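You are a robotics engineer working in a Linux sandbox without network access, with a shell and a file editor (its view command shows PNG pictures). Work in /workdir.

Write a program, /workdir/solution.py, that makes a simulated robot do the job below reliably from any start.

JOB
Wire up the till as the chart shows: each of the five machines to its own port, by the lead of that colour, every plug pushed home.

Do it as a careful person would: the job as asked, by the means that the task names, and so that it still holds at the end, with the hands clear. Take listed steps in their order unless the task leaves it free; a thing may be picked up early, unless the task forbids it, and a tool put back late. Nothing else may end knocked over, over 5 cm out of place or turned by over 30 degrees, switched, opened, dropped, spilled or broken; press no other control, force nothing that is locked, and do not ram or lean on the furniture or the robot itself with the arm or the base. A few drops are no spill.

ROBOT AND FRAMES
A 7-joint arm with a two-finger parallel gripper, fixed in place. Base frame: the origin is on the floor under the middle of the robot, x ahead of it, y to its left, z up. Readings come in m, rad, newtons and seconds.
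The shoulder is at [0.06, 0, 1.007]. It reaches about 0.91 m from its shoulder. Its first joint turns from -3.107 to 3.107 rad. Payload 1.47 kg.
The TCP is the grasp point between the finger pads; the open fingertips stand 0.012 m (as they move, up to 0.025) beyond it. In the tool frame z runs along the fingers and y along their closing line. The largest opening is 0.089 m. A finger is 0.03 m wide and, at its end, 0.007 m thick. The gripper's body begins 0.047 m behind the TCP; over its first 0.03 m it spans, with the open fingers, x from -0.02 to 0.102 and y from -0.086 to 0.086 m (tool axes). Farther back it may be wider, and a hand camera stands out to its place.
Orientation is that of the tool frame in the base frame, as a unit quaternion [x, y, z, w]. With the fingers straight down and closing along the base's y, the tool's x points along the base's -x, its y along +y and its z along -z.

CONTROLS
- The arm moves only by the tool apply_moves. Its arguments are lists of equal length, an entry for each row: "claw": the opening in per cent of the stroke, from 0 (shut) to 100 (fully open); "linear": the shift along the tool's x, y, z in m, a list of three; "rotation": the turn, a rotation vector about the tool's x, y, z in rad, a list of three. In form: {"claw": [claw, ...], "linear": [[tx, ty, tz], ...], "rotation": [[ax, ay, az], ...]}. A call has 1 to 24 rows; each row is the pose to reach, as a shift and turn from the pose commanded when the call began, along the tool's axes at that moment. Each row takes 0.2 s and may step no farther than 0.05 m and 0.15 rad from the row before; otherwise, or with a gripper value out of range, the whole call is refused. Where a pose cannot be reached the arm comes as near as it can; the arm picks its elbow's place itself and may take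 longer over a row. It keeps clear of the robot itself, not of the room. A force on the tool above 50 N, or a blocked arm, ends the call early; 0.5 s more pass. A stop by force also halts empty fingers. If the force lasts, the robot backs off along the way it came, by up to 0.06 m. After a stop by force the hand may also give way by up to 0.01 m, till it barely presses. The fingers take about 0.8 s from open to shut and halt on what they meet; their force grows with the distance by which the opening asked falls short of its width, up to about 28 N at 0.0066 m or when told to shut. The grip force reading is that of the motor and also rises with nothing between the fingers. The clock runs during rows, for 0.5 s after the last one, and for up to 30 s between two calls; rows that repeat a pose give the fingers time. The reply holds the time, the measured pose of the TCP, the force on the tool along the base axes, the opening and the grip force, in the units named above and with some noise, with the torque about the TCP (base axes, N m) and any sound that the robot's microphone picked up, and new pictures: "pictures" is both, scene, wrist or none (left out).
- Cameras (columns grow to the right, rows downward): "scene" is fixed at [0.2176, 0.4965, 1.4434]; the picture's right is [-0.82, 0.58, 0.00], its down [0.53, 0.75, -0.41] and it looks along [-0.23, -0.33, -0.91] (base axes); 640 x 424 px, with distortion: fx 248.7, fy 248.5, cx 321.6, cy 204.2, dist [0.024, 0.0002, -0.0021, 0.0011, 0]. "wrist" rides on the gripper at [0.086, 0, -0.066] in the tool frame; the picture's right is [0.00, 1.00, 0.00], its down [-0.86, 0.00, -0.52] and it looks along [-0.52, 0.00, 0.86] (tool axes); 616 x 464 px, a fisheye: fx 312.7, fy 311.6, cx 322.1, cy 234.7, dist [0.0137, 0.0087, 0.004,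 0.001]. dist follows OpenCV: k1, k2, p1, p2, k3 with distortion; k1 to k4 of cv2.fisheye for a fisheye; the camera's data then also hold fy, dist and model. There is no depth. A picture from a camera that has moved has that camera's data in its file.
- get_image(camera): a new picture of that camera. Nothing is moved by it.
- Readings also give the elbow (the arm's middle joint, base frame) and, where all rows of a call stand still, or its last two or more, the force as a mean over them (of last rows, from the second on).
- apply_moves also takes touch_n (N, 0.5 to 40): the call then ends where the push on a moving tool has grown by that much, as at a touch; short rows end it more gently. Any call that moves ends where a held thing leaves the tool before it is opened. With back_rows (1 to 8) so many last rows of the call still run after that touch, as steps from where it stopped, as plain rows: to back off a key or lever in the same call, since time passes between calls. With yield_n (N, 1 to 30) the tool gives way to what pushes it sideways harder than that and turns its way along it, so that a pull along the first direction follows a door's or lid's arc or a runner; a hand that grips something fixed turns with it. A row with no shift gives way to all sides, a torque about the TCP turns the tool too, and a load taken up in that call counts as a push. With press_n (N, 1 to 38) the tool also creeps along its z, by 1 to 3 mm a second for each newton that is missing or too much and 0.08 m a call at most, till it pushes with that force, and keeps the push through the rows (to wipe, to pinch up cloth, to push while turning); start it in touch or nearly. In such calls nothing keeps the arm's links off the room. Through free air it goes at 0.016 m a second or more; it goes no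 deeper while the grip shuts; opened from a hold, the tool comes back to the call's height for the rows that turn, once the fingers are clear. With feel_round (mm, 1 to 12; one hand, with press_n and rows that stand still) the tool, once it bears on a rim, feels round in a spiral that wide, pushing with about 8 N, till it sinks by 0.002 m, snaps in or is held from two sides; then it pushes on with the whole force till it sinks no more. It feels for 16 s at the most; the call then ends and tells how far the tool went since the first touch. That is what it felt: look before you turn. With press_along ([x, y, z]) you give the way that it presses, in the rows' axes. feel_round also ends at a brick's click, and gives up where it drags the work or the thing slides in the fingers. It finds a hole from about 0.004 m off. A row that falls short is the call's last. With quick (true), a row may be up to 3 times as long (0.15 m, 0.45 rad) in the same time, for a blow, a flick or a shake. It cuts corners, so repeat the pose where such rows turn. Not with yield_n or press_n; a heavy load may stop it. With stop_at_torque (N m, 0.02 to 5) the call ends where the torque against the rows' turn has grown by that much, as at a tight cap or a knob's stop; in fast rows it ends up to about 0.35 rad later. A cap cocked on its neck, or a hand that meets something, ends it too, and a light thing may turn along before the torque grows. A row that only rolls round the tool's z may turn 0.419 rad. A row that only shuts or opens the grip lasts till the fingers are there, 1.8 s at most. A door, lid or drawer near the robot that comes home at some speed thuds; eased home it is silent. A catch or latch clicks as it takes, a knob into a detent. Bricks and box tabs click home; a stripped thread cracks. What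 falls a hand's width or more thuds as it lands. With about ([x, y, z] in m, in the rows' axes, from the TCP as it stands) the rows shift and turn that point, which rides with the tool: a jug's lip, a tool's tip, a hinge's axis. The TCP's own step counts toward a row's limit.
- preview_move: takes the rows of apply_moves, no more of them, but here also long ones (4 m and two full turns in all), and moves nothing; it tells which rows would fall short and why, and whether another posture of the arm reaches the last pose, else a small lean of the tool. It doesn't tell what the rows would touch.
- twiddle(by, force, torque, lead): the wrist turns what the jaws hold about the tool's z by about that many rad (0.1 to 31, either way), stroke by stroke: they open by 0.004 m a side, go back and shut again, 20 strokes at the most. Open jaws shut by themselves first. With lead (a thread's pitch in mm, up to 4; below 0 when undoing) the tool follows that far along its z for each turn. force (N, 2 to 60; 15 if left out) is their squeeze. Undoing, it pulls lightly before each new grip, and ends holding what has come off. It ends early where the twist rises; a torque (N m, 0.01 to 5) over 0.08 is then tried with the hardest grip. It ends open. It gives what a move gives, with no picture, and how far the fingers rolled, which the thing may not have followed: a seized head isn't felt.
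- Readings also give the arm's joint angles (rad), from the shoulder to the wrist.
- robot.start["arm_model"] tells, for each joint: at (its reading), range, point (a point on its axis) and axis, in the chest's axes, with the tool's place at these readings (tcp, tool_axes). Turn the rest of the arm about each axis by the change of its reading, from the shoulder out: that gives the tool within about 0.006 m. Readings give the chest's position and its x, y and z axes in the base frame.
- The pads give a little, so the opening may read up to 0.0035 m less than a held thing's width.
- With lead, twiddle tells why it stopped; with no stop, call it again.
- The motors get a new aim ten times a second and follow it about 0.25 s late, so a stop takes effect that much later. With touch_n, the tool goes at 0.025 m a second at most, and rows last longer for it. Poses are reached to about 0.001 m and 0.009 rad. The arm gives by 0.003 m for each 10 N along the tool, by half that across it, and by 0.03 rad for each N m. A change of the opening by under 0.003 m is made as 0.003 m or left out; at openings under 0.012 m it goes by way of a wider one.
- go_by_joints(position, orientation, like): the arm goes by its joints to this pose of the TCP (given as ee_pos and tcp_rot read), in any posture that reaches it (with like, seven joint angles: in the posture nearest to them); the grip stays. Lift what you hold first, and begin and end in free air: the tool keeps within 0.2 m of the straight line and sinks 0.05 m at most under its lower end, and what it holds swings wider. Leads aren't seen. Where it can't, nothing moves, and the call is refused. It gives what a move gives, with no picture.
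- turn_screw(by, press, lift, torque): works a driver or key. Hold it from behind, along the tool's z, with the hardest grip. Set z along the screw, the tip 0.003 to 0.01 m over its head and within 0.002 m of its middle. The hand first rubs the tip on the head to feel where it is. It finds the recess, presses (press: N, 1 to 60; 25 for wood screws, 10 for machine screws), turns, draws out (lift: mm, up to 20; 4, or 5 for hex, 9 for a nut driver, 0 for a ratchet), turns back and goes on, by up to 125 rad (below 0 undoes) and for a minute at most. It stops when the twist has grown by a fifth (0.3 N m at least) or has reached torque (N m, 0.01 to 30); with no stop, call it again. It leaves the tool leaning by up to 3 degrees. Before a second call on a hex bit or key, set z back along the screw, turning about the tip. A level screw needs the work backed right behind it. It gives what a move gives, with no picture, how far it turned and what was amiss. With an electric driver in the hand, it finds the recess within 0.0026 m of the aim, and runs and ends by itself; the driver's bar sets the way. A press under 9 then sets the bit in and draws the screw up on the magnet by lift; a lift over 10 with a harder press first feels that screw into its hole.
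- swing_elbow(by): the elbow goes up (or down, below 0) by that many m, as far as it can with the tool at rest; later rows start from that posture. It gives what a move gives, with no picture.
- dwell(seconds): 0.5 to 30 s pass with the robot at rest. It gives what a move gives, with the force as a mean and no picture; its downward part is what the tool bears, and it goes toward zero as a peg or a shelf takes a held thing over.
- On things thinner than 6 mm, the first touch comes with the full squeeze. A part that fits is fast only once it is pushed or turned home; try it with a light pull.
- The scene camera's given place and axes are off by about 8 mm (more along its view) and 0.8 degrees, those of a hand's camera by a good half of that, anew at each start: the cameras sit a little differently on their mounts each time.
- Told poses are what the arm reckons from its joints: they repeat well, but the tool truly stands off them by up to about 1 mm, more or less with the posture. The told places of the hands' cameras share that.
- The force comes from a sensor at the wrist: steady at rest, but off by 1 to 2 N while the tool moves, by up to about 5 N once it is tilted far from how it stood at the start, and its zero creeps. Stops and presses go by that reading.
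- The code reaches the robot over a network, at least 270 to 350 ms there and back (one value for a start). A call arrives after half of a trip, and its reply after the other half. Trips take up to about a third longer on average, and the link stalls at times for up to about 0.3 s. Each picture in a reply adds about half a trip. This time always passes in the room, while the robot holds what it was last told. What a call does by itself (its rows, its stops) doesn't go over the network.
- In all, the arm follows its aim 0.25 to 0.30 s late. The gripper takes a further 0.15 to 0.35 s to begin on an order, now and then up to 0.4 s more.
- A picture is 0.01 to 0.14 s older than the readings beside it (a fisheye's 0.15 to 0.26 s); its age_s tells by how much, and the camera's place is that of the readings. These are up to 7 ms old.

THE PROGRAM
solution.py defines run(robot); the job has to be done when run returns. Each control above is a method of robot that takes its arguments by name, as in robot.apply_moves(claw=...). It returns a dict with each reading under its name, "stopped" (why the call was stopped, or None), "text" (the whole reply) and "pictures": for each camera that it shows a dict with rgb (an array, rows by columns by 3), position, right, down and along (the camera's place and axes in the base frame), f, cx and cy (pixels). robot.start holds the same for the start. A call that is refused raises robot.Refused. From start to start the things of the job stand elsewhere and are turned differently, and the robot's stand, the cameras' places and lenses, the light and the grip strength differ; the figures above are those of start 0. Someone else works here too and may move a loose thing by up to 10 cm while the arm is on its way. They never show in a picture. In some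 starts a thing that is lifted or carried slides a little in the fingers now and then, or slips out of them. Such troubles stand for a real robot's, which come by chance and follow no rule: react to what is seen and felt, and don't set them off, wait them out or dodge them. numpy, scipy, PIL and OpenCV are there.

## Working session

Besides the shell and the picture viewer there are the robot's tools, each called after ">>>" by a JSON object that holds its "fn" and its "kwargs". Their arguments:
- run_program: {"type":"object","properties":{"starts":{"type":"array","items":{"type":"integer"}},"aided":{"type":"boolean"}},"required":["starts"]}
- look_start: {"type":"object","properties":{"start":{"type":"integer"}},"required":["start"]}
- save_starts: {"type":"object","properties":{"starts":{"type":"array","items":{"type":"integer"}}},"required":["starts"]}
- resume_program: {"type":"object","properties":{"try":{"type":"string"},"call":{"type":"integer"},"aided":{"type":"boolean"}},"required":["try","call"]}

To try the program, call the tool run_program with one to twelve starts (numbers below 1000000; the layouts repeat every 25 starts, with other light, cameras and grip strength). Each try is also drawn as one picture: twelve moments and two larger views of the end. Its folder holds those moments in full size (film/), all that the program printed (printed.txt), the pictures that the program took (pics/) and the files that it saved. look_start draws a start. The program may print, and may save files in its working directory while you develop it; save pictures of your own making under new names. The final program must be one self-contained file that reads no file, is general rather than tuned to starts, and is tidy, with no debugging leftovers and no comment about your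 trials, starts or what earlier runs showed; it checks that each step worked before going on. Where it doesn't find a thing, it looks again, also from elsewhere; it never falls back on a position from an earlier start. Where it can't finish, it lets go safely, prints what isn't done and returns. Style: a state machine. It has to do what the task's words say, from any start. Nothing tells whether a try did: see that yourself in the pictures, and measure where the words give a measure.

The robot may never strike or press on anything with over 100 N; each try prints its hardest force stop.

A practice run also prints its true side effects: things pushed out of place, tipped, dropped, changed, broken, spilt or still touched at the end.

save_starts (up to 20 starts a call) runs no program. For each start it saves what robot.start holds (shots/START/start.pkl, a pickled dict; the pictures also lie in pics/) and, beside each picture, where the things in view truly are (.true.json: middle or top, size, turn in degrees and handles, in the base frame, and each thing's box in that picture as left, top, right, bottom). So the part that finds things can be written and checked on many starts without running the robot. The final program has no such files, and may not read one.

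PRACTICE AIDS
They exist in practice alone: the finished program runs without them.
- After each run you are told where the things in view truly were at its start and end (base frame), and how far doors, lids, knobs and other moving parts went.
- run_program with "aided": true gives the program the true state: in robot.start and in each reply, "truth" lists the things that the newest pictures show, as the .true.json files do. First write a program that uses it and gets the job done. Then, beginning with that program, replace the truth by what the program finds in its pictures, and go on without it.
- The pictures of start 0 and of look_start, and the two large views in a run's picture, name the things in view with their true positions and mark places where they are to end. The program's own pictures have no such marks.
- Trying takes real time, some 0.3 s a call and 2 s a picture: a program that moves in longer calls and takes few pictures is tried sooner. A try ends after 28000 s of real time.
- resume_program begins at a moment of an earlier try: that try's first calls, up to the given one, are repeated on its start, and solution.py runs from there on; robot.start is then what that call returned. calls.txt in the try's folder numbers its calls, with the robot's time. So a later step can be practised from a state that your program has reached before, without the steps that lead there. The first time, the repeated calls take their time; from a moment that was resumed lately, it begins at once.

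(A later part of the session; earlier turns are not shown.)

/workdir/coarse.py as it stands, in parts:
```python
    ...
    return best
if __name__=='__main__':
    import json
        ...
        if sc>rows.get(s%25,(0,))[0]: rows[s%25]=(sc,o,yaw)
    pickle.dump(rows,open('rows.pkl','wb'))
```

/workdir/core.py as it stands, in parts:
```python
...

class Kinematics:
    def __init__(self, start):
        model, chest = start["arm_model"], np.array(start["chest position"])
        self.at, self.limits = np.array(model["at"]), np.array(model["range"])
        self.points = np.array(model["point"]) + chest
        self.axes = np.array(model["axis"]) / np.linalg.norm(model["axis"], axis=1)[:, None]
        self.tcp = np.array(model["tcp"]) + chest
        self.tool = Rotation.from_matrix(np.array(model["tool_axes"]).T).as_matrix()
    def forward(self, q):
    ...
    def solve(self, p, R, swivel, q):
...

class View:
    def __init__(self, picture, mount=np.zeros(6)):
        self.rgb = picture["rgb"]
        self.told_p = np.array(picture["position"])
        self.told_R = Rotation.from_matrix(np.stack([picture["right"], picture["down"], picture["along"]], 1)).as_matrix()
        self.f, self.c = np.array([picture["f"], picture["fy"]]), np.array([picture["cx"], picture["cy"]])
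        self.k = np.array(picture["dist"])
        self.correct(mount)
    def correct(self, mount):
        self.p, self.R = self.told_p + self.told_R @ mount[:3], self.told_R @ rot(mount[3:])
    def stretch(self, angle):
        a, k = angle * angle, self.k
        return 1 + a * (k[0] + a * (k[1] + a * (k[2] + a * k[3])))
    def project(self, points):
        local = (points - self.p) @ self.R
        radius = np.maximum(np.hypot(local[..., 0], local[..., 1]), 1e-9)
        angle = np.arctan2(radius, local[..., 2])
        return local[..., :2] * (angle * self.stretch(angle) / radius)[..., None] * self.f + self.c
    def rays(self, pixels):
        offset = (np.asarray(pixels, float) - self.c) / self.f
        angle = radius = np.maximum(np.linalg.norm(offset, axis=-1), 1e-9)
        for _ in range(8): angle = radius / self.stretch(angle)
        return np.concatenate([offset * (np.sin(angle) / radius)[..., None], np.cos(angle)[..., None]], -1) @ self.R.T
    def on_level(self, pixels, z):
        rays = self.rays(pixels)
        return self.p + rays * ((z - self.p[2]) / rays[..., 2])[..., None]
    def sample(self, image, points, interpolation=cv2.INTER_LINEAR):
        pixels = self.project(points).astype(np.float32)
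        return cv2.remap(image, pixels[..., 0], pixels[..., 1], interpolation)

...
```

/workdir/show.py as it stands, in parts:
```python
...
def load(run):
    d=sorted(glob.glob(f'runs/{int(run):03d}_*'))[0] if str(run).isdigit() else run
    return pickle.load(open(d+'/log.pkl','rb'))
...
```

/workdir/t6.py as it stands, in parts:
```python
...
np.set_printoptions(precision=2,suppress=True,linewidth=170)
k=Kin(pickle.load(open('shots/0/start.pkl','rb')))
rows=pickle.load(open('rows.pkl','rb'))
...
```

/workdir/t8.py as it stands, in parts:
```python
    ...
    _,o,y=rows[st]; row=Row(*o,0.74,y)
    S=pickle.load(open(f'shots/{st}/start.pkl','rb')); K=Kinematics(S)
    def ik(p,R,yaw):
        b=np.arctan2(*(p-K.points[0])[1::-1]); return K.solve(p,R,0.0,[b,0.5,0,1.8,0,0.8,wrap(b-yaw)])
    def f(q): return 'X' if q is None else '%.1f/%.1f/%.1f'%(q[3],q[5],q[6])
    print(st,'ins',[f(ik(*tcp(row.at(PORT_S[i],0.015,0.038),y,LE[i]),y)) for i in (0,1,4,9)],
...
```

```bash
cd /workdir && mkdir -p old && mv base.py camlib.py coarse.py exp1.py exp2.py kin.py ports.py t[1-8].py old/ && cat > geo.py <<'E'
"""Wires up the till: plugs each lead into its machine and into the till's port of the same colour.

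Places are given in the frame of the machine row: s runs along it to the left, d out from its face
towards the robot, h up from the table. A pose is (s, d, h, yaw, lean, roll); yaw 0 faces the machines.
"""
from collections import Counter, namedtuple

import cv2
import numpy as np
from scipy import ndimage
from scipy.optimize import least_squares, minimize
from scipy.spatial.transform import Rotation

UP = np.array([0.0, 0.0, 1.0])
OUT = np.array([0.0, 1.0, 0.0])

# The equipment. A port's shade is that of its machine's face; its lean lets the hand clear the machine.
Port = namedtuple("Port", "machine colour s shade lean")
PORTS = [Port("scanner", "red", 0.315, 0.15, 0.55), Port("printer", "blue", 0.190, 0.6, 0.35),
         Port("till", "red", 0.086, 0.15, 0.2), Port("till", "blue", 0.043, 0.15, 0.12),
         Port("till", "yellow", 0.0, 0.15, 0.12), Port("till", "green", -0.043, 0.15, 0.12),
         Port("till", "black", -0.086, 0.15, 0.12), Port("card reader", "yellow", -0.165, 0.2, 0.12),
         Port("display", "green", -0.2525, 0.15, 0.42), Port("battery", "black", -0.348, 0.45, 0.3)]
Lead = namedtuple("Lead", "length width nose socket paint")
LEADS = {"red": Lead(0.424, 0.018, 0.009, (0.0135, 0.006), (0.7, 0.12, 0.1)),
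         "blue": Lead(0.346, 0.016, 0.013, (0.013, 0.009), (0.12, 0.25, 0.7)),
         "yellow": Lead(0.360, 0.018, 0.009, (0.0135, 0.006), (0.75, 0.62, 0.08)),
         "green": Lead(0.405, 0.021, 0.009, (0.0155, 0.006), (0.1, 0.5, 0.22)),
         "black": Lead(0.457, 0.012, 0.010, (0.005, 0.005), (0.12, 0.12, 0.12))}
PORT_HEIGHT = 0.038
PLUG_LENGTH, PLUG_HEIGHT = 0.030, 0.012
USUAL_TABLE_HEIGHT = 0.74
# Boxes round the machines and their rail: least and greatest s, d and h.
MACHINES = [(0.28, 0.35, -0.12, 0.0, 0.0, 0.08), (0.285, 0.345, -0.10, -0.027, 0.0, 0.138),
            (0.13, 0.25, -0.16, 0.0, 0.0, 0.112), (0.135, 0.245, -0.16, -0.012, 0.0, 0.12),
            (-0.11, 0.11, -0.16, 0.0, 0.0, 0.076), (-0.2, -0.13, -0.16, 0.0, 0.0, 0.066),
            (-0.287, -0.218, -0.1, 0.0, 0.0, 0.066), (-0.305, -0.2, -0.1, -0.055, 0.0, 0.225),
            (-0.39, -0.307, -0.16, 0.0, 0.0, 0.116), (-0.41, 0.38, -0.17, 0.003, 0.0, 0.007)]

# The hand.
STROKE = 0.089
FINGER_TIP, FINGER_WIDTH, FINGER_THICKNESS = 0.025, 0.030, 0.007
CAMERA = np.array([0.086, 0.0, -0.066])


# ---------------------------------------------------------------- geometry

def rot(vector):
    return Rotation.from_rotvec(vector).as_matrix()


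def rotvec(matrix):
    return Rotation.from_matrix(matrix).as_rotvec()


def wrap(angle):
    return (angle + np.pi) % (2 * np.pi) - np.pi


def heading(yaw):
    return np.array([np.sin(yaw), -np.cos(yaw), 0.0])


def yaw_of(vector):
    return np.arctan2(vector[0], -vector[1])


def tool_axes(yaw, lean, roll):
    """The camera's side of the hand looks along yaw; lean tips the fingers that way, roll to the left of it."""
    ahead = heading(yaw)
    x = ahead * np.cos(lean) + UP * np.sin(lean)
    z = ahead * np.sin(lean) - UP * np.cos(lean)
    return rot(ahead * roll) @ np.stack([x, np.cross(z, x), z], 1)


def pose_placing(point, place, yaw, lean=0.0, roll=0.0):
    """The pose that brings a point of the hand (tool frame) to a place."""
    return np.r_[place - tool_axes(yaw, lean, roll) @ point, yaw, lean, roll]


def shifted(pose, shift):
    return np.r_[pose[:3] + shift, pose[3:]]


def port_place(port):
    return np.array([port.s, 0.0, PORT_HEIGHT])


class Row:
    """Where the machine row stands in the base frame."""

    def __init__(self, x, y, z, yaw):
        self.origin, self.yaw = np.array([x, y, z]), yaw
        self.axes = rot(UP * (yaw + np.pi / 2))

    def to_base(self, p, R):
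        return self.origin + self.axes @ p, self.axes @ R

    def from_base(self, p, R):
        return self.axes.T @ (p - self.origin), self.axes.T @ R


def hand_parts(opening):
    """The hand as convex parts, each a list of corners in the tool frame."""
    def prism(x0, x1, outline):
        return np.array([(x, y, z) for x in (x0, x1) for y, z in outline])

    parts = [prism(-0.027, 0.027, [(-0.053, -0.047), (0.053, -0.047), (-0.053, -0.08), (0.053, -0.08)]),
             prism(-0.038, 0.038, [(-0.053, -0.09), (0.053, -0.09), (-0.055, -0.19), (0.055, -0.19)]),
             prism(-0.061, -0.03, [(-0.02, -0.08), (0.02, -0.08), (-0.02, -0.12), (0.02, -0.12)]),
             prism(0.07, 0.103, [(-0.017, -0.047), (0.017, -0.047), (-0.017, -0.095), (0.017, -0.095)])]
    rise = 0.013 * (opening / STROKE) ** 3
    finger = [(0.015, [(0, FINGER_TIP), (0.007, FINGER_TIP), (0, 0.008), (0.007, 0.008)]),
              (0.016, [(0, 0.008), (0.013, 0.008), (0, -0.03), (0.018, -0.02)]),
              (0.012, [(0.018, -0.02), (0.052, -0.04), (0.052, -0.056), (0.0, -0.05)])]
    for side in (1, -1):
        for x, outline in finger:
            parts.append(prism(-x, x, [(side * (opening / 2 + y), z - rise) for y, z in outline]))
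    return parts


def clearance(pose, opening, boxes):
    """How far the hand keeps from these boxes."""
    shares = np.linspace(0, 1, 7)[:, None, None]
    i, j = np.triu_indices(8, 1)
    points = np.concatenate([(part[i] * shares + part[j] * (1 - shares)).reshape(-1, 3) for part in hand_parts(opening)])
    points, boxes = (pose[:3] + points @ tool_axes(*pose[3:]).T)[:, None], np.array(boxes)
    return np.maximum(boxes[:, 0::2] - points, points - boxes[:, 1::2]).max(2).min()


# ---------------------------------------------------------------- finding the row

class View:
    """A picture of the wrist camera. mount is the camera's shift and turn from its told place."""

    def __init__(self, reply, row, mount):
        picture = reply["pictures"]["wrist"]
        self.rgb, self.opening = picture["rgb"], reply["grip_width"]
        axes = np.stack([picture["right"], picture["down"], picture["along"]], 1)
        self.told = np.array(picture["position"]), Rotation.from_matrix(axes).as_matrix()
        self.told_tool = np.array(reply["ee_pos"]), Rotation.from_quat(reply["tcp_rot"]).as_matrix()
        self.f, self.c = np.array([picture["f"], picture["fy"]]), np.array([picture["cx"], picture["cy"]])
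        self.k = np.array(picture["dist"])
        self.place(row, mount)

    def place(self, row, mount):
        p, R = self.told
        self.p, self.R = row.from_base(p + R @ mount[:3], R @ rot(mount[3:]))
        self.tool = row.from_base(*self.told_tool)

    def stretch(self, angle):
        a, k = angle * angle, self.k
        return 1 + a * (k[0] + a * (k[1] + a * (k[2] + a * k[3])))

    def project(self, points):
        local = (points - self.p) @ self.R
        radius = np.maximum(np.hypot(local[..., 0], local[..., 1]), 1e-9)
        angle = np.arctan2(radius, local[..., 2])
        return local[..., :2] * (angle * self.stretch(angle) / radius)[..., None] * self.f + self.c

    def ray(self, pixel):
        offset = (pixel - self.c) / self.f
        angle = radius = max(np.linalg.norm(offset), 1e-9)
        for _ in range(8):
            angle = radius / self.stretch(angle)
        return self.R @ np.r_[offset * np.sin(angle) / radius, np.cos(angle)]

    def sample(self, image, points, interpolation=cv2.INTER_LINEAR):
        pixels = self.project(points).astype(np.float32)
        return cv2.remap(image, pixels[..., 0], pixels[..., 1], interpolation)


def coloured_spots(view):
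    """Yields the colour and place of each small coloured patch, supposing it to lie at the ports' height."""
    h, s, v = np.moveaxis(cv2.cvtColor(view.rgb, cv2.COLOR_RGB2HSV).astype(int), -1, 0)
    masks = {"red": (s > 100) & ((h < 9) | (h > 168)), "yellow": (s > 110) & (h > 17) & (h < 36),
             "green": (s > 95) & (h > 50) & (h < 87), "blue": (s > 115) & (h > 101) & (h < 122)}
    for colour, mask in masks.items():
        mask = cv2.morphologyEx((mask & (v > 35)).astype(np.uint8), cv2.MORPH_CLOSE, np.ones((3, 3), np.uint8))
        _, _, stats, centres = cv2.connectedComponentsWithStats(mask)
        for stat, centre in zip(stats[1:], centres[1:]):
            ray = view.ray(centre)
            if stat[4] >= 6 and ray[2] < -0.3:
                distance = (PORT_HEIGHT - view.p[2]) / ray[2]
                if max(stat[2:4]) * distance / view.f[0] < 0.05:
                    yield colour, (view.p + ray * distance)[:2]


def spot_row(view):
    """The row whose ports best fit the coloured spots in a view placed in the base's axes, and about how many fit."""
    found = list(coloured_spots(view))
    best, best_score = None, 0.0
    if not found:
        return best, best_score
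    spots, along = np.array([place for _, place in found]), np.array([port.s for port in PORTS])
    alike = np.array([[colour == port.colour for port in PORTS] for colour, _ in found])
    pairs = np.argwhere(alike)
    for i, a in pairs:
        for j, b in pairs:
            span, line = along[a] - along[b], spots[i] - spots[j]
            if span < 0.08 or abs(np.hypot(*line) - span) > 0.006 + 0.04 * span:
                continue
            left = line / np.hypot(*line)
            origin = (spots[i] + spots[j] - left * (along[a] + along[b])) / 2
            miss = np.linalg.norm(spots[:, None] - (origin + along[:, None] * left), axis=2)
            score = np.exp(-0.5 * (np.where(alike, miss, 1.0).min(0) / 0.008) ** 2).sum()
            if score > best_score and 0.3 < origin @ [left[1], -left[0]] < 0.9:
                best, best_score = Row(*origin, USUAL_TABLE_HEIGHT, np.arctan2(-left[0], left[1])), score
    return best, best_score


def match_port(view, port, search):
    """The pixel where a port shows, within search (m) of where it is expected, or None."""
    cell, lead, guess = 0.00025, LEADS[port.colour], port_place(port)
    distance, pixel = np.linalg.norm(guess - view.p), view.project(guess)
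    if (pixel < 20).any() or (pixel > np.array(view.rgb.shape[1::-1]) - 20).any() or view.p[1] < 0.33 * distance:
        return None
    n = int(search / cell)
    S, H = np.meshgrid(np.arange(-72 - n, 73 + n) * cell, np.arange(-54 - n, 55 + n) * cell)
    pattern = np.full((109, 145, 3), port.shade, np.float32)
    for (w, h), paint in (((0.029, 0.023), (0.7,) * 3), ((0.0266, 0.0206), lead.paint), (lead.socket, (0.08,) * 3)):
        cover = np.clip(0.5 - np.maximum(abs(S) - w / 2, abs(H) - h / 2) / cell, 0, 1)[n:-n, n:-n, None]
        pattern += (cover * (paint - pattern)).astype(np.float32)
    pattern = cv2.GaussianBlur(pattern, (0, 0), max(1.0, 0.9 * distance / view.f[0] / cell))
    patch = view.sample(view.rgb, guess + np.stack([S, 0 * S, H], -1), cv2.INTER_CUBIC).astype(np.float32) / 255
    score = cv2.matchTemplate(*(a - cv2.GaussianBlur(a, (0, 0), 10) for a in (patch, pattern)), cv2.TM_CCOEFF_NORMED)
    r, c = np.unravel_index(score.argmax(), score.shape)
    if score[r, c] < 0.7 or not (0 < r < 2 * n and 0 < c < 2 * n):
        return None
    ds, dh = (0.5 * (a - b) / (a - 2 * top + b) for a, top, b in (score[r, c - 1:c + 2], score[r - 1:r + 2, c]))
    return view.project(guess + cell * np.array([c - n + ds, 0, r - n + dh]))


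def calibrate(views, row, mount, height_doubt, searches):
    """Fits the row's place and the camera's mount to the ports seen. Gives None where too few of them fit."""
    x, height = np.r_[mount, row.origin, row.yaw], row.origin[2]

    def misfit(x):
        for view in views:
            view.place(Row(*x[6:]), x[:6])
        errors = [view.project(port_place(port)) - pixel for view, port, pixel in seen]
        return np.concatenate(errors + [x[:3] / 0.01, x[3:6] / 0.02, [(x[8] - height) / height_doubt]])

    for search in searches:
        seen = []
        misfit(x)
        sightings = [(view, port, match_port(view, port, search)) for view in views for port in PORTS]
        seen = [sighting for sighting in sightings if sighting[2] is not None]
        if len(seen) < 10:
            return None
        x = least_squares(misfit, x, loss="soft_l1", f_scale=0.5, x_scale=0.001).x
    if np.median(abs(misfit(x))) > 0.6 or len({port for _, port, _ in seen}) < 7:
        return None
    return Row(*x[6:]), x[:6]

E
cat > t1.py <<'E'
exec(open('geo.py').read())
import pickle,re
src=open('core.py').read(); exec(src[src.index('class Kinematics'):src.index('class View')])
rows=pickle.load(open('rows.pkl','rb'))
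def ik(K,row,pose):
    p,R=row.to_base(pose[:3],tool_axes(*pose[3:]))
    b=np.arctan2(*(p-K.points[0])[1::-1]); q=K.solve(p,R,0.0,[b,0.5,0,1.8,0,0.8,(b-row.yaw-pose[3])])
    return q
def f(q): return 'X' if q is None else '%.1f/%.1f/%.1f'%(q[3],q[5],q[6])
if __name__=='__main__':
  print(tool_axes(0,0,0.3)[:,2], tool_axes(0,0.3,0)[:,2])
  P=np.array([(0.17,0.15,0.17,1.57,0.2,0),(0.12,0.15,0.11,2.4,0.0,0),(-0.17,0.13,0.11,1.57,0.3,-0.3),(-0.15,0.15,0.17,-1.57,0.2,0),(-0.05,0.13,0.11,-2.2,0.0,0),(0.2,0.13,0.11,-1.57,0.3,0.3)])
  S=pickle.load(open('shots/0/start.pkl','rb')); row=Row(*rows[0][1],0.74,rows[0][2])
  views=[]
  for pose in P:
    v=View(S,row,np.zeros(6)); p0,R0=v.told_tool; pc,Rc=v.told
    p,R=row.to_base(pose[:3],tool_axes(*pose[3:])); v.told=(p+R@R0.T@(pc-p0),R@R0.T@Rc); v.told_tool=(p,R); v.place(row,np.zeros(6)); views.append(v)
  seen=[]
  for v in views:
    o=[]
    for i,port in enumerate(PORTS):
        px=v.project(port_place(port)); d=np.linalg.norm(port_place(port)-v.p)
        fing=px[1]>280 and 80<abs(px[0]-310)<260
        if 20<px[0]<596 and 20<px[1]<444 and v.p[1]>0.33*d and not fing: seen.append((v,port)); o.append(i)
    print(o)
  def F(x):
    for v in views: v.place(Row(*x[6:]),x[:6])
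    return np.concatenate([v.project(port_place(p)) for v,p in seen])
  x=np.r_[np.zeros(6),row.origin,row.yaw]
  J=np.array([(F(x+1e-6*e)-F(x))/1e-6 for e in np.eye(10)]).T
  print((0.3e3*np.sqrt(np.diag(np.linalg.inv(J.T@J)))).round(2)); J=np.delete(J,8,1); print((0.3e3*np.sqrt(np.diag(np.linalg.inv(J.T@J)))).round(2))
  for st in (0,2,3,10,14,19):
    row=Row(*rows[st][1],0.74,rows[st][2]); K=Kinematics(pickle.load(open(f'shots/{st}/start.pkl','rb')))
    print(st,[f(ik(K,row,p)) for p in P],[f(ik(K,row,pose_placing(CAMERA,np.array([s,0.08,0.31]),0,0.12))) for s in (0.19,-0.19)])
E
python t1.py
```

```text
[ 0.29552021  0.         -0.95533649] [ 0.         -0.29552021 -0.95533649]
[0, 1]
[3, 4, 5, 6]
[5, 6, 7]
[7, 8]
[1, 2, 3, 7]
[1, 2, 3]
[0.4  0.26 0.46 0.79 1.57 0.72 0.12 0.12 0.42 0.61]
[0.4  0.22 0.13 0.79 1.56 0.72 0.12 0.12 0.61]
0 ['2.0/0.8/-1.0', '2.1/0.8/-1.7', '2.6/0.4/-2.3', '2.4/1.0/1.9', '2.3/0.7/2.6', '1.7/1.0/2.8'] ['1.8/1.1/0.9', '2.4/1.0/0.0']
2 ['1.8/0.9/-1.2', '1.8/0.9/-1.9', '2.3/0.5/-2.3', '2.1/1.0/1.8', '2.0/0.8/2.4', '1.6/1.0/2.6'] ['1.6/1.1/0.7', '2.1/1.0/-0.1']
3 ['2.2/0.9/-1.4', '2.3/0.8/-2.1', '2.3/0.7/-2.6', '2.2/0.9/1.5', '2.3/0.8/2.1', '2.2/0.7/2.6'] ['2.2/1.0/0.5', '2.2/1.0/-0.5']
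10 ['2.1/0.8/-1.1', '2.2/0.8/-1.8', '2.6/0.5/-2.4', '2.4/1.0/1.8', '2.4/0.7/2.5', '1.8/1.0/2.8'] ['1.9/1.0/0.8', '2.4/1.0/-0.1']
14 ['2.0/0.9/-1.4', '2.1/0.8/-2.1', '2.1/0.7/-2.5', '2.1/0.9/1.5', '2.1/0.8/2.1', '2.0/0.8/2.6'] ['2.0/1.0/0.5', '2.0/1.0/-0.4']
19 ['2.2/0.8/-1.2', '2.3/0.8/-1.9', '2.6/0.6/-2.5', '2.4/0.9/1.7', '2.4/0.7/2.3', '2.1/0.9/2.8'] ['2.1/1.0/0.7', '2.4/1.0/-0.2']
```

```bash
cd /workdir && cat > t2.py <<'E'
from t1 import *
S=pickle.load(open('shots/0/start.pkl','rb')); row=Row(*rows[0][1],0.74,rows[0][2])
KS=[(Kinematics(pickle.load(open(f'shots/{st}/start.pkl','rb'))),Row(*rows[st][1],0.74,rows[st][2])) for st in (0,2,3,19)]
def mk(pose):
    v=View(S,row,np.zeros(6)); p0,R0=v.told_tool; pc,Rc=v.told
    p,R=row.to_base(pose[:3],tool_axes(*pose[3:])); v.told=(p+R@R0.T@(pc-p0),R@R0.T@Rc); v.told_tool=(p,R); v.place(row,np.zeros(6)); return v
x0=np.r_[np.zeros(6),row.origin,row.yaw]
def jac(v,pts):
    def F(x):
        v.place(Row(*x[6:]),x[:6]); return v.project(pts).ravel()
    J=np.array([(F(x0+1e-6*e)-F(x0))/1e-6 for e in np.eye(10)]).T; F(x0); return np.delete(J,8,1)
def info(pose):
    v=mk(pose); pts=[]
    for port in PORTS:
        px=v.project(port_place(port)); d=np.linalg.norm(port_place(port)-v.p)
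        fing=px[1]>270 and 70<abs(px[0]-310)<270
        if 30<px[0]<586 and 30<px[1]<434 and v.p[1]>0.4*d and not fing and d<0.42: pts.append(port_place(port))
    if not pts: return np.zeros((9,9)),0
    J=jac(v,np.array(pts)); return J.T@J,len(pts)
rng=np.random.default_rng(0); C=[]
while len(C)<250:
    pose=np.array([rng.choice([-.25,-.2,-.1,0,.1,.2,.25]),rng.choice([.1,.13,.16,.2]),rng.choice([.1,.14,.18]),rng.choice([-2.4,-2,-1.6,-1.2,-.8,0,.8,1.2,1.6,2,2.4,2.8]),rng.choice([-.3,0,.3,.5]),rng.choice([-.3,0,0,.3])])
    I,n=info(pose)
    if n<3 or clearance(pose,0.089,MACHINES)<0.05: continue
    qs=[ik(K,r,pose) for K,r in KS]
    if any(q is None or q[3]>2.8 or q[5]<0.4 or abs(q[6])>2.8 for q in qs): continue
    C.append((pose,I,n))
G=[]
for s,yaw in ((0.25,1.57),(-0.3,-1.57),(0.0,1.57),(0,-1.57)):
    c=np.array([s,0.13,0.006]); v=mk(np.r_[c+UP*0.12,yaw,0.3,0]); J=jac(v,c[None])*0.2/312
    G.append(J)
G.append(np.eye(9)[6:8]); G.append(np.eye(9)[8:]*0.3); G=np.concatenate(G)
def cost(ids): return 0.3e3*np.sqrt(np.trace(G@np.linalg.inv(sum(C[i][1] for i in ids)+np.eye(9)*100)@G.T)/len(G))
for n in (4,5):
  for rep in range(3):
    ids=list(rng.choice(len(C),n))
    for it in range(3):
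        for k in range(n): ids[k]=min((i for i in range(len(C)) if i not in ids[:k]+ids[k+1:]),key=lambda i:cost(ids[:k]+[i]+ids[k+1:]))
    print(n,cost(ids).round(3),[(C[i][0].tolist(),C[i][2]) for i in sorted(ids,key=lambda i:C[i][0][3])])
E
python t2.py
```

```text
4 0.122 [([-0.1, 0.1, 0.18, -2.0, 0.3, 0.3], 8), ([0.2, 0.16, 0.14, 0.0, 0.5, -0.3], 3), ([-0.2, 0.1, 0.14, 2.0, -0.3, 0.0], 4), ([0.2, 0.1, 0.14, 2.4, -0.3, 0.0], 5)]
4 0.122 [([-0.1, 0.1, 0.18, -2.0, 0.3, 0.3], 8), ([0.2, 0.16, 0.14, 0.0, 0.5, -0.3], 3), ([-0.2, 0.1, 0.14, 2.0, -0.3, 0.0], 4), ([0.2, 0.1, 0.14, 2.4, -0.3, 0.0], 5)]
4 0.124 [([-0.1, 0.1, 0.18, -2.0, 0.3, 0.3], 8), ([-0.1, 0.2, 0.1, -1.2, 0.3, 0.0], 4), ([0.2, 0.1, 0.18, 1.6, 0.3, -0.3], 3), ([-0.2, 0.1, 0.14, 2.0, -0.3, 0.0], 4)]
5 0.106 [([-0.1, 0.1, 0.18, -2.0, 0.3, 0.3], 8), ([0.0, 0.1, 0.14, -2.0, -0.3, 0.0], 6), ([0.2, 0.16, 0.14, 0.0, 0.5, -0.3], 3), ([-0.2, 0.1, 0.14, 2.0, -0.3, 0.0], 4), ([0.1, 0.13, 0.18, 2.4, 0.3, -0.3], 6)]
5 0.106 [([-0.1, 0.1, 0.18, -2.0, 0.3, 0.3], 8), ([0.0, 0.1, 0.14, -2.0, -0.3, 0.0], 6), ([0.2, 0.16, 0.14, 0.0, 0.5, -0.3], 3), ([-0.2, 0.1, 0.14, 2.0, -0.3, 0.0], 4), ([0.1, 0.13, 0.18, 2.4, 0.3, -0.3], 6)]
5 0.106 [([-0.1, 0.1, 0.18, -2.0, 0.3, 0.3], 8), ([0.0, 0.1, 0.14, -2.0, -0.3, 0.0], 6), ([0.2, 0.16, 0.14, 0.0, 0.5, -0.3], 3), ([-0.2, 0.1, 0.14, 2.0, -0.3, 0.0], 4), ([0.1, 0.13, 0.18, 2.4, 0.3, -0.3], 6)]
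```

```bash
cd /workdir && python - <<'E'
s=open('geo.py').read()
old=s[s.index('def tool_axes'):s.index('def pose_placing')]
new='''def tool_axes(yaw, lean, roll):
    """The camera's side of the hand looks along yaw; lean tips the fingers that way, roll to the left of it."""
    return Rotation.from_euler("ZYX", [yaw, -roll, -lean]).as_matrix() @ FINGERS_DOWN


'''
s=s.replace(old,new).replace('CAMERA = np.array([0.086, 0.0, -0.066])\n','CAMERA = np.array([0.086, 0.0, -0.066])\nFINGERS_DOWN = np.array([[0.0, -1.0, 0.0], [-1.0, 0.0, 0.0], [0.0, 0.0, -1.0]])\n')
open('geo.py','w').write(s)
exec(s)
def old_axes(yaw, lean, roll):
    ahead = heading(yaw)
    x = ahead * np.cos(lean) + UP * np.sin(lean)
    z = ahead * np.sin(lean) - UP * np.cos(lean)
    return rot(ahead * roll) @ np.stack([x, np.cross(z, x), z], 1)
print(abs(old_axes(1,.3,.2)-tool_axes(1,.3,.2)).max())
E
cat > arm.py <<'E'

# ---------------------------------------------------------------- the arm

class Arm:
    """The robot, moved and read in the row's frame."""

    def __init__(self, robot):
        self.robot, self.reply = robot, robot.start
        self.row, self.mount = Row(0.0, 0.0, USUAL_TABLE_HEIGHT, -np.pi / 2), np.zeros(6)
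        self.shoulder = np.array(robot.start["arm_model"]["point"][0]) + robot.start["chest position"]
        self.claw = 100.0

    def bearing(self, place):
        """The yaw in which a place lies from the shoulder."""
        return yaw_of(place - self.row.from_base(self.shoulder, np.eye(3))[0])

    def unwound(self, yaw, place):
        """The same yaw, counted so that the wrist's last joint stays within its range at that place."""
        return self.bearing(place) + wrap(yaw - self.bearing(place))

    @property
    def tool(self):
        return self.row.from_base(np.array(self.reply["ee_pos"]), Rotation.from_quat(self.reply["tcp_rot"]).as_matrix())

    @property
    def pose(self):
        p, R = self.tool
        yaw, roll, lean = Rotation.from_matrix(R @ FINGERS_DOWN.T).as_euler("ZYX")
        return np.r_[p, self.unwound(yaw, p), -lean, -roll]

    @property
    def force(self):
        return self.row.axes.T @ self.reply.get("mean force", self.reply["force"])

    def jump(self, pose):
        """Goes to a pose by the joints, into the posture with the elbow up."""
        p, R = self.row.to_base(pose[:3], tool_axes(*pose[3:]))
        bearing = self.bearing(pose[:3])
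        like = [wrap(self.row.yaw + bearing), 0.3, 0.0, 2.0, 0.0, 0.9, bearing - pose[3]]
        self.reply = self.robot.go_by_joints(position=p.tolist(), orientation=Rotation.from_matrix(R).as_quat().tolist(), like=like)

    def move(self, *poses, step=0.035, rest=1, **options):
        """Goes through the poses and tells whether it got to the last one."""
        path, last = [], self.pose
        for pose in poses:
            change = pose - last
            rows = int(max(np.linalg.norm(change[:3]) / step, np.linalg.norm(change[3:]) / 0.12)) + 1
            path += [last + change * k / rows for k in range(1, rows + 1)]
            last = pose
        path += [last] * rest
        while path:
            part, path = (path[:20], path[20:]) if len(path) > 24 else (path, [])
            p, R = self.tool
            self.reply = self.robot.apply_moves(
                claw=[self.claw] * len(part), linear=[(R.T @ (pose[:3] - p)).tolist() for pose in part],
                rotation=[rotvec(R.T @ tool_axes(*pose[3:])).tolist() for pose in part], **options)
            if self.reply["stopped"] or "out of reach" in self.reply["text"]:
                return False
        return True

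    def stand(self, rows, **options):
        self.reply = self.robot.apply_moves(claw=[self.claw] * rows, linear=[[0, 0, 0]] * rows, rotation=[[0, 0, 0]] * rows, **options)

    def aim_fingers(self, opening):
        """Sets the opening that the fingers take during the next move."""
        self.claw = 100 * opening / STROKE

    def set_fingers(self, opening):
        self.aim_fingers(opening)
        self.stand(4)

    def press(self, way, newtons, rows, **options):
        self.stand(rows, press_n=newtons, press_along=(self.tool[1].T @ way).tolist(), **options)

    def look(self):
        self.reply = {**self.reply, **self.robot.get_image(camera="wrist")}
        return View(self.reply, self.row, self.mount)

E
cat > dev.py <<'E'

# ======== development hooks ========
import pickle,time,traceback,sys
LOG=[]; ARM=[]
def _swivel(r):
    q=r['joint angles']; return 'q3 %.1f q4 %.1f q5 %.1f q6 %.1f q7 %.1f'%tuple(q[2:])
class Spy:
    def __init__(s,robot): s.r=robot; s.n=0; s.start=robot.start; s.Refused=robot.Refused; s.last=robot.start
    def __getattr__(s,name):
        def call(**kw):
            f=sys._getframe(1); tags=[]
            while f and len(tags)<3:
                if f.f_code.co_name not in ('move','stand','run','run0','look','call'): tags.append(f.f_code.co_name)
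                f=f.f_back
                if f and f.f_code.co_name in('run0','run'): break
            try: o=getattr(s.r,name)(**kw)
            except Exception as e: print('REFUSED',name,e); raise
            s.n+=1; s.last=m={**s.last,**o} if name=='get_image' else o
            arm=ARM[0]; old=arm.reply; arm.reply=m
            opts=' '.join(f'{k}={v}' for k,v in kw.items() if k in('touch_n','press_n','feel_round'))
            if o.get('pictures'):
                LOG.append(dict(m,call=s.n,tag='/'.join(tags),row=np.r_[arm.row.origin,arm.row.yaw],mount=arm.mount)); print('#%d pic%d %s'%(s.n,len(LOG)-1,'/'.join(tags)))
            if name!='get_image':
                po=arm.pose
                print('#%d %s t%.0f'%(s.n,'/'.join(tags),m['time_s']),(po[:3]*1000).round(1).tolist(),po[3:].round(2).tolist(),'F',arm.force.round(1).tolist(),'w%.1f'%(m['grip_width']*1000),_swivel(m),opts,('STOP '+o['stopped'].replace('the force on the tool changed by as much as was asked','touch').split('; the commanded')[0][:90]) if o.get('stopped') else '')
                for l in o['text'].split('\n'):
                    if l.split(':')[0] not in ('time_s','ee_pos','tcp_rot','force','mean force','moment','grip_width','grasp_force','joint angles','elbow','chest position','chest axes',"joints allow a turn about the tool's z of",'truth','stopped') and not l.startswith(('stopped in row','taken')): print('      ',l[:200])
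            arm.reply=old
            return o
        return call
_init=Arm.__init__
def _init2(self,robot): _init(self,robot); ARM[:]=[self]
Arm.__init__=_init2
def true_plugs(reply,row):
    out=[]
    for t in reply.get('truth',[]):
        if t['name'].endswith(' plug'):
            out.append((t['name'][:-5],row.from_base(np.array(t['centre']),np.eye(3))[0],wrap(np.radians(t['yaw']+90)-row.yaw),t))
    return out
run0=run
def run(robot):
    try: run0(Spy(robot))
    except Exception: traceback.print_exc(file=sys.stdout)
    finally:
        for l in LOG:
            l['pictures']={k:dict(v,rgb=cv2.imencode('.png',v['rgb'])[1]) for k,v in l['pictures'].items()}
        pickle.dump(dict(log=LOG,mount=ARM[0].mount,row=np.r_[ARM[0].row.origin,ARM[0].row.yaw]),open('log.pkl','wb'))
        print('END')
E
cat > exp3.py <<'E'
CAL=np.array([(0.2,0.11,0.15,2.4,-0.3,0),(-0.2,0.11,0.15,2.0,-0.3,0),(0.18,0.16,0.14,0,0.5,-0.3),(0.05,0.11,0.14,-2.0,-0.3,0),(-0.1,0.11,0.18,-2.0,0.3,0.3)])
def grasp_pose(c,yaw,lean,low=0.0012):
    R=tool_axes(yaw,lean,0); a=heading(yaw)
    F=R@[0.015,0,FINGER_TIP]; C=R@[-0.015,0,FINGER_TIP]
    return np.r_[c+a*(0.010-F@a)+UP*(low-0.006-C[2]),yaw,lean,0]
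def show(T): print('   TRUE',' '.join('%s(%d,%d,%d,%d%s)'%(c[:3],*(p*1000).round(),np.degrees(y),'' if abs(t['tilt']-90)<3 else ' t%d'%t['tilt']) for c,p,y,t in T))
def survey(arm):
    T={}; arm.aim_fingers(STROKE)
    for s in sorted((0.19,-0.19),key=lambda s:abs(s-arm.pose[0])):
        arm.move(pose_placing(CAMERA,np.array([s,0.08,0.31]),0,0.12)); arm.look()
        T.update({(t[0],tuple(np.round(t[1],2))):t for t in true_plugs(arm.reply,arm.row)})
    T=sorted(T.values(),key=lambda t:(t[0],t[1][0])); show(T); return T
def rake(arm,c,yaw,body):
    tail=c-heading(yaw)*(0.0 if body else 0.04); side=np.sign(yaw); ty=side*np.pi/2
    for roll in np.arange(0.0,0.8,0.05):
        E=np.array([tail[0],max(tail[1]-(0.021 if body else 0.010),0.017),0.0015])
        pose=pose_placing(np.array([0,-side*0.007,FINGER_TIP]),E,ty,0,-side*roll)
        if clearance(pose,0,MACHINES)>0.002 and clearance(pose,0,MACHINES[:-1])>0.002: break
    R=tool_axes(*pose[3:]); print('rake roll',roll,E,[(pose[:3]+R@[0,y,FINGER_TIP]).round(4) for y in (-.007,.007)])
    arm.aim_fingers(0); arm.move(shifted(pose,-R[:,2]*0.1+OUT*0.02),shifted(pose,-R[:,2]*0.03))
    arm.move(pose,step=0.004,touch_n=3)
    end=shifted(arm.pose,OUT*(0.09-E[1]-(0.012 if body else 0)))
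    arm.move(end,step=0.005,touch_n=4); arm.look()
    arm.move(shifted(arm.pose,UP*0.12))
def run(robot):
    arm=Arm(robot)
    arm.row,score=spot_row(View(robot.start,arm.row,arm.mount)); views=[]
    arm.jump(CAL[0]); views.append(arm.look())
    for pose in CAL[1:]:
        arm.move(pose); views.append(arm.look())
    r=calibrate(views,arm.row,arm.mount,0.01,(0.02,0.006,0.003)); print('cal',r[0].origin,r[0].yaw,r[1]); r[0].origin[2]=0.74
    arm.row,arm.mount=calibrate(views,r[0],r[1],1e-5,(0.003,)); print('cal',arm.row.origin,arm.row.yaw,arm.mount)
    T=survey(arm); order=sorted(LEADS,key=lambda c:np.mean([t[1][1] for t in T if t[0]==c]))
    for colour in order:
        lead=LEADS[colour]
        for port in sorted((p for p in PORTS if p.colour==colour),key=lambda p:p.machine=='till'):
            home=np.sign(port.s-0.02)
            for attempt in range(4):
                loose=sorted([t for t in T if t[0]==colour and not(t[1][2]>0.03 and t[1][1]<0.03)],key=lambda t:-home*t[1][0])
                _,c,yaw,_=loose[0]; yaw=arm.unwound(yaw,c); c[2]=0.006
                g=grasp_pose(c,yaw,port.lean); opening=lead.width+0.010
                print('=====',port,c,yaw,clearance(g,opening,MACHINES))
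                v=shifted(g,UP*0.1); v[1]=max(v[1],0.10)
                arm.move(v); arm.look()
                if clearance(g,opening,MACHINES)<0.003:
                    rake(arm,c,yaw,c[1]>0.045); T=survey(arm); continue
                arm.aim_fingers(opening); arm.move(shifted(g,UP*0.1),shifted(g,UP*0.05)); arm.look()
                arm.move(shifted(g,UP*0.02)); arm.move(g,step=0.004,touch_n=3); high=arm.pose[2]-g[2]; print('high',high)
                arm.set_fingers(0); arm.look()
                if abs(arm.reply['grip_width']-lead.width)>0.002:
                    arm.set_fingers(opening); arm.move(shifted(g,UP*0.12)); T=survey(arm); continue
                way=[shifted(g,UP*0.04)]
                if port.machine!='till':
                    other=loose[1][1]; dd=0.22; sd=np.clip(0.02+home*np.sqrt(lead.length**2-0.064**2-(dd-max(other[1],0.12))**2),-0.44,0.42)
                    way.append(grasp_pose(np.array([sd,dd,0.07]),yaw_of(np.array([sd,dd,0])-other),port.lean))
                    arm.move(*way,step=0.02); arm.look(); show(true_plugs(arm.reply,arm.row)); way=[]
                    way.append(grasp_pose(np.array([(sd+port.s)/2,0.12,0.07]),home*0.5,port.lean))
                else: way.append(grasp_pose(np.array([(c[0]+port.s)/2,max(0.1,(c[1]+0.05)/2),0.07]),yaw*0.3,port.lean))
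                ins=shifted(grasp_pose(np.array([port.s,0.015,0.038]),0,port.lean),UP*high); off=shifted(ins,OUT*(lead.nose+0.008))
                arm.move(*way,shifted(off,UP*0.03),step=0.02); arm.move(off,step=0.004,touch_n=5); arm.look(); show(true_plugs(arm.reply,arm.row)); arm.stand(2); F0=arm.force
                arm.move(ins,step=0.003,touch_n=3); print('rel',((arm.pose-ins)[:3]*1000).round(1))
                arm.press(-OUT,22,3,feel_round=4); print('rel',((arm.pose-ins)[:3]*1000).round(1))
                if 'snap' not in arm.reply['text']:
                    arm.press(-OUT,32,6); print('rel',((arm.pose-ins)[:3]*1000).round(1))
                arm.look()
                arm.move(shifted(arm.pose,(arm.force-F0)*0.00015),rest=2); arm.move(shifted(arm.pose,(arm.force-F0)*0.00015),rest=2); print('rel',((arm.pose-ins)[:3]*1000).round(1))
                arm.set_fingers(lead.width+0.008); arm.move(shifted(arm.pose,UP*0.02+OUT*0.004),shifted(arm.pose,UP*0.06+OUT*0.03)); arm.look()
                T=survey(arm); break
E
cat geo.py arm.py exp3.py dev.py > solution.py; python -c "import solution"
```

```text
2.220446049250313e-16
```

>>> {"fn": "run_program", "kwargs": {"starts": [22,15], "aided": true}}

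```text
start 22: the program ran to its end; ended at 613 s after 335 calls; force stops 0; side effects: none; picture: runs/010_start22/film.png
truly, at the start (base frame, m): red lead middle [0.271, 0.462, 0.744]; red plug middle [0.394, 0.295, 0.746], turned -145.0 degrees; red plug middle [0.108, 0.592, 0.746], turned 59.0 degrees; blue lead middle [0.394, 0.525, 0.743]; blue plug middle [0.511, 0.398, 0.746], turned -137.0 degrees; blue plug middle [0.275, 0.65, 0.746], turned 43.0 degrees; yellow lead middle [0.323, 0.341, 0.743]; yellow plug middle [0.203, 0.475, 0.746], turned 42.0 degrees; yellow plug middle [0.439, 0.204, 0.746], turned -139.0 degrees; green lead middle [0.392, 0.453, 0.743]; green plug middle [0.225, 0.568, 0.746], turned 55.0 degrees; green plug middle [0.555, 0.334, 0.746], turned -125.0 degrees; black lead middle [0.326, 0.386, 0.742]; black plug middle [0.155, 0.537, 0.746], turned 47.0 degrees; black plug middle [0.495, 0.232, 0.746], turned -134.0 degrees
truly, at the end (base frame, m): red lead middle [0.214, 0.588, 0.76]; red plug middle [0.363, 0.576, 0.779], turned -45.0 degrees; red plug middle [0.201, 0.738, 0.778], turned -45.0 degrees; blue lead middle [0.367, 0.504, 0.743]; blue plug middle [0.507, 0.403, 0.746], turned -128.0 degrees; blue plug middle [0.226, 0.604, 0.746], turned 52.0 degrees; yellow lead middle [0.419, 0.395, 0.767]; yellow plug middle [0.424, 0.516, 0.779], turned -45.0 degrees; yellow plug middle [0.541, 0.399, 0.778], turned -45.0 degrees; green lead middle [0.456, 0.351, 0.759]; green plug middle [0.454, 0.485, 0.779], turned -47.0 degrees; green plug middle [0.602, 0.337, 0.778], turned -46.0 degrees; black lead middle [0.505, 0.291, 0.759]; black plug middle [0.485, 0.455, 0.779], turned -45.0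 degrees; black plug middle [0.67, 0.27, 0.779], turned -45.0 degrees; rack leg middle [0.714, 0.028, 0.776], turned -45.0 degrees
, -0.4, -0.1] w28.1 q3 0.4 q4 2.4 q5 0.1 q6 0.6 q7 -1.0  
#315 pic111 
#316  t579 [42.8, 209.5, 48.3] [1.29, 0.12, 0.0] F [-0.8, -0.4, -0.2] w28.1 q3 0.4 q4 2.4 q5 -0.0 q6 0.5 q7 -1.0  
#317  t581 [42.5, 209.9, 27.4] [1.29, 0.12, 0.0] F [-0.3, -0.3, 0.1] w28.1 q3 0.4 q4 2.4 q5 0.0 q6 0.4 q7 -1.0 touch_n=3 
high -0.00041602939819890966
#318 set_fingers t583 [43.5, 209.8, 27.4] [1.29, 0.12, 0.0] F [-0.4, -0.3, 0.1] w17.9 q3 0.4 q4 2.4 q5 0.0 q6 0.4 q7 -1.0  
#319 pic112 
#320  t588 [-0.7, 39.5, 90.0] [-0.0, 0.13, -0.0] F [-0.6, -0.2, -0.2] w17.9 q3 0.1 q4 1.8 q5 -0.1 q6 0.7 q7 0.2  
#321  t590 [-0.5, 40.0, 59.2] [-0.0, 0.12, -0.0] F [-0.8, -0.5, -0.2] w17.9 q3 0.1 q4 1.8 q5 -0.1 q6 0.7 q7 0.3 touch_n=5 
#322 pic113 
   TRUE red(86,17,39,0 t87) red(315,17,38,0) blu(-138,37,6,-82) blu(203,94,6,97) yel(0,33,38,0) yel(-165,16,38,0) gre(-43,16,39,-1) gre(-252,16,38,0) bla(-86,16,39,0) bla(-347,15,39,0)
#323  t592 [-0.4, 39.9, 59.4] [0.0, 0.12, -0.0] F [-0.8, -0.5, -0.1] w17.9 q3 0.1 q4 1.8 q5 -0.1 q6 0.7 q7 0.3  
#324  t594 [0.4, 32.1, 60.1] [0.0, 0.12, -0.0] F [-0.4, -0.3, 0.0] w17.9 q3 0.1 q4 1.7 q5 -0.1 q6 0.7 q7 0.3 touch_n=3 STOP stopped in row 5: touch
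rel [0.4 9.2 0.7]
#325 press t599 [0.6, 21.4, 61.8] [0.0, 0.05, -0.01] F [-0.8, 8.9, 2.6] w17.9 q3 0.1 q4 1.6 q5 -0.1 q6 0.8 q7 0.2 press_n=22 feel_round=4 STOP stopped in row 3: it sank and bears again, or is held from two sides
       the tool went since the first touch: [0.0055, 0.0055, 0.0017]
       heard: snap
rel [ 0.6 -1.5  2.4]
#326 pic114 
#327  t601 [0.6, 21.4, 61.8] [-0.0, 0.05, -0.01] F [-0.8, -3.0, -1.4] w17.9 q3 0.1 q4 1.6 q5 -0.1 q6 0.8 q7 0.2  
#328  t602 [0.6, 21.4, 61.8] [-0.0, 0.05, -0.01] F [-0.7, -3.1, -1.4] w17.9 q3 0.1 q4 1.6 q5 -0.1 q6 0.8 q7 0.2  
rel [ 0.6 -1.5  2.4]
#329 set_fingers t604 [0.6, 21.4, 61.7] [-0.0, 0.05, -0.01] F [-0.8, -0.8, -0.2] w25.8 q3 0.1 q4 1.6 q5 -0.1 q6 0.8 q7 0.2  
#330  t606 [0.9, 51.7, 121.5] [-0.0, 0.05, -0.01] F [-0.7, -0.4, 0.0] w25.8 q3 0.1 q4 1.7 q5 -0.1 q6 0.9 q7 0.2  
#331 pic115 
#332 survey t609 [189.5, 157.4, 235.6] [-0.0, 0.12, -0.0] F [-0.8, -0.3, -0.1] w88.5 q3 0.2 q4 1.7 q5 -0.1 q6 1.1 q7 0.7  
#333 pic116 survey
#334 survey t613 [-190.4, 155.6, 231.3] [-0.0, 0.12, 0.0] F [-0.5, -0.4, 0.2] w88.5 q3 -0.1 q4 2.1 q5 0.0 q6 1.0 q7 -0.2  
#335 pic117 survey
   TRUE bla(-347,15,39,0) bla(-86,16,39,0) blu(-138,37,6,-82) blu(203,94,6,97) gre(-252,16,38,0) gre(-43,16,39,-1) red(86,17,39,0 t87) red(315,17,38,0) yel(-165,16,38,0) yel(1,16,39,0 t86)
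END

start 15: the program ran to its end; ended at 568 s after 288 calls; force stops 0; side effects: none; picture: runs/010_start15/film.png
truly, at the start (base frame, m): red lead middle [0.306, 0.451, 0.743]; red plug middle [0.451, 0.308, 0.746], turned -114.0 degrees; red plug middle [0.153, 0.585, 0.746], turned 70.0 degrees; blue lead middle [0.309, 0.508, 0.743]; blue plug middle [0.445, 0.402, 0.746], turned -123.0 degrees; blue plug middle [0.179, 0.623, 0.746], turned 47.0 degrees; yellow lead middle [0.314, 0.236, 0.743]; yellow plug middle [0.182, 0.358, 0.746], turned 47.0 degrees; yellow plug middle [0.443, 0.111, 0.746], turned -133.0 degrees; green lead middle [0.377, 0.409, 0.744]; green plug middle [0.2, 0.506, 0.746], turned 59.0 degrees; green plug middle [0.545, 0.298, 0.746], turned -126.0 degrees; black lead middle [0.361, 0.301, 0.742]; black plug middle [0.177, 0.437, 0.746], turned 53.0 degrees; black plug middle [0.542, 0.161, 0.746], turned -127.0 degrees
truly, at the end (base frame, m): red lead middle [0.213, 0.518, 0.76]; red plug middle [0.363, 0.506, 0.779], turned -45.0 degrees; red plug middle [0.201, 0.668, 0.778], turned -45.0 degrees; blue lead middle [0.279, 0.467, 0.763]; blue plug middle [0.393, 0.476, 0.779], turned -45.0 degrees; blue plug middle [0.291, 0.581, 0.778], turned -45.0 degrees; yellow lead middle [0.419, 0.323, 0.767]; yellow plug middle [0.424, 0.445, 0.779], turned -45.0 degrees; yellow plug middle [0.541, 0.328, 0.778], turned -45.0 degrees; green lead middle [0.461, 0.274, 0.761]; green plug middle [0.454, 0.414, 0.779], turned -45.0 degrees; green plug middle [0.603, 0.266, 0.779], turned -45.0 degrees; black lead middle [0.505, 0.22, 0.759]; black plug middle [0.485, 0.384, 0.779], turned -45.0 degrees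; black plug middle [0.67, 0.199, 0.779], turned -45.0 degrees
1, 0.0, -0.2] w28.1 q3 0.4 q4 2.7 q5 0.3 q6 0.6 q7 -1.6  
#268 pic93 
#269  t531 [36.5, 248.0, 47.8] [1.64, 0.13, 0.0] F [-0.1, -0.1, -0.2] w28.1 q3 0.4 q4 2.7 q5 0.3 q6 0.5 q7 -1.7  
#270  t533 [36.8, 248.7, 26.9] [1.64, 0.12, -0.0] F [-0.1, 0.0, 0.0] w28.1 q3 0.4 q4 2.7 q5 0.3 q6 0.4 q7 -1.6 touch_n=3 
high -0.0009160679775032793
#271 set_fingers t536 [36.8, 248.5, 27.2] [1.64, 0.12, -0.01] F [-0.1, -0.0, -0.0] w18.0 q3 0.4 q4 2.7 q5 0.3 q6 0.4 q7 -1.6  
#272 pic94 
#273  t541 [0.3, 39.7, 88.1] [0.0, 0.11, -0.0] F [0.0, 0.0, -0.3] w18.0 q3 0.2 q4 2.0 q5 -0.2 q6 0.6 q7 0.2  
#274  t544 [-0.3, 40.2, 58.4] [-0.0, 0.12, -0.0] F [-0.3, -0.1, -0.3] w18.0 q3 0.2 q4 2.0 q5 -0.2 q6 0.6 q7 0.2 touch_n=5 
#275 pic95 
   TRUE red(86,16,39,0 t87) red(315,16,38,0) blu(43,16,39,0) blu(189,14,38,0) yel(-1,31,37,0) yel(-166,16,38,0) gre(-44,17,39,0 t87) gre(-254,16,39,0 t87) bla(-87,16,39,0 t87) bla(-349,16,39,0)
#276  t546 [-0.3, 40.0, 58.6] [-0.0, 0.12, -0.0] F [-0.3, -0.2, -0.3] w18.0 q3 0.2 q4 2.0 q5 -0.2 q6 0.6 q7 0.2  
#277  t548 [0.1, 33.4, 59.4] [-0.0, 0.12, -0.0] F [-0.1, 0.0, -0.4] w18.0 q3 0.2 q4 2.0 q5 -0.2 q6 0.6 q7 0.2 touch_n=3 STOP stopped in row 4: touch
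rel [ 0.1 10.5  0.5]
#278 press t552 [-0.5, 22.9, 60.5] [0.0, 0.06, 0.01] F [-0.0, 9.2, 2.6] w18.0 q3 0.2 q4 1.9 q5 -0.2 q6 0.7 q7 0.2 press_n=22 feel_round=4 STOP stopped in row 3: it sank and bears again, or is held from two sides
       the tool went since the first touch: [0.0058, 0.0052, 0.0011]
       heard: snap
rel [-0.5  0.   1.6]
#279 pic96 
#280  t554 [-0.4, 23.0, 60.4] [0.0, 0.06, 0.01] F [-0.7, -2.0, -1.3] w18.0 q3 0.2 q4 1.9 q5 -0.2 q6 0.7 q7 0.2  
#281  t556 [-0.4, 23.0, 60.4] [0.0, 0.06, 0.01] F [-0.8, -2.6, -1.2] w18.0 q3 0.2 q4 1.9 q5 -0.2 q6 0.7 q7 0.2  
rel [-0.4  0.1  1.5]
#282 set_fingers t558 [-0.4, 23.0, 60.4] [0.0, 0.06, 0.01] F [-0.4, -0.4, -0.3] w26.0 q3 0.2 q4 1.9 q5 -0.2 q6 0.7 q7 0.2  
#283  t560 [-0.7, 53.1, 120.3] [0.0, 0.06, 0.01] F [-0.3, -0.1, 0.0] w26.0 q3 0.3 q4 2.0 q5 -0.1 q6 0.8 q7 0.2  
#284 pic97 
#285 survey t564 [-189.9, 156.7, 235.1] [0.0, 0.11, -0.0] F [-0.2, -0.2, -0.3] w88.8 q3 0.1 q4 2.2 q5 0.1 q6 1.0 q7 -0.4  
#286 pic98 survey
#287 survey t568 [190.8, 156.6, 234.4] [-0.0, 0.12, 0.0] F [-0.1, -0.1, -0.2] w88.8 q3 0.6 q4 2.0 q5 -0.1 q6 1.0 q7 0.6  
#288 pic99 survey
   TRUE bla(-349,16,39,0) bla(-87,16,39,0) blu(43,16,39,0) blu(189,14,38,0) gre(-254,16,39,0 t87) gre(-44,17,39,0 t87) red(86,16,39,0 t87) red(315,16,38,0) yel(-166,16,38,0) yel(-1,16,39,0)
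END
```

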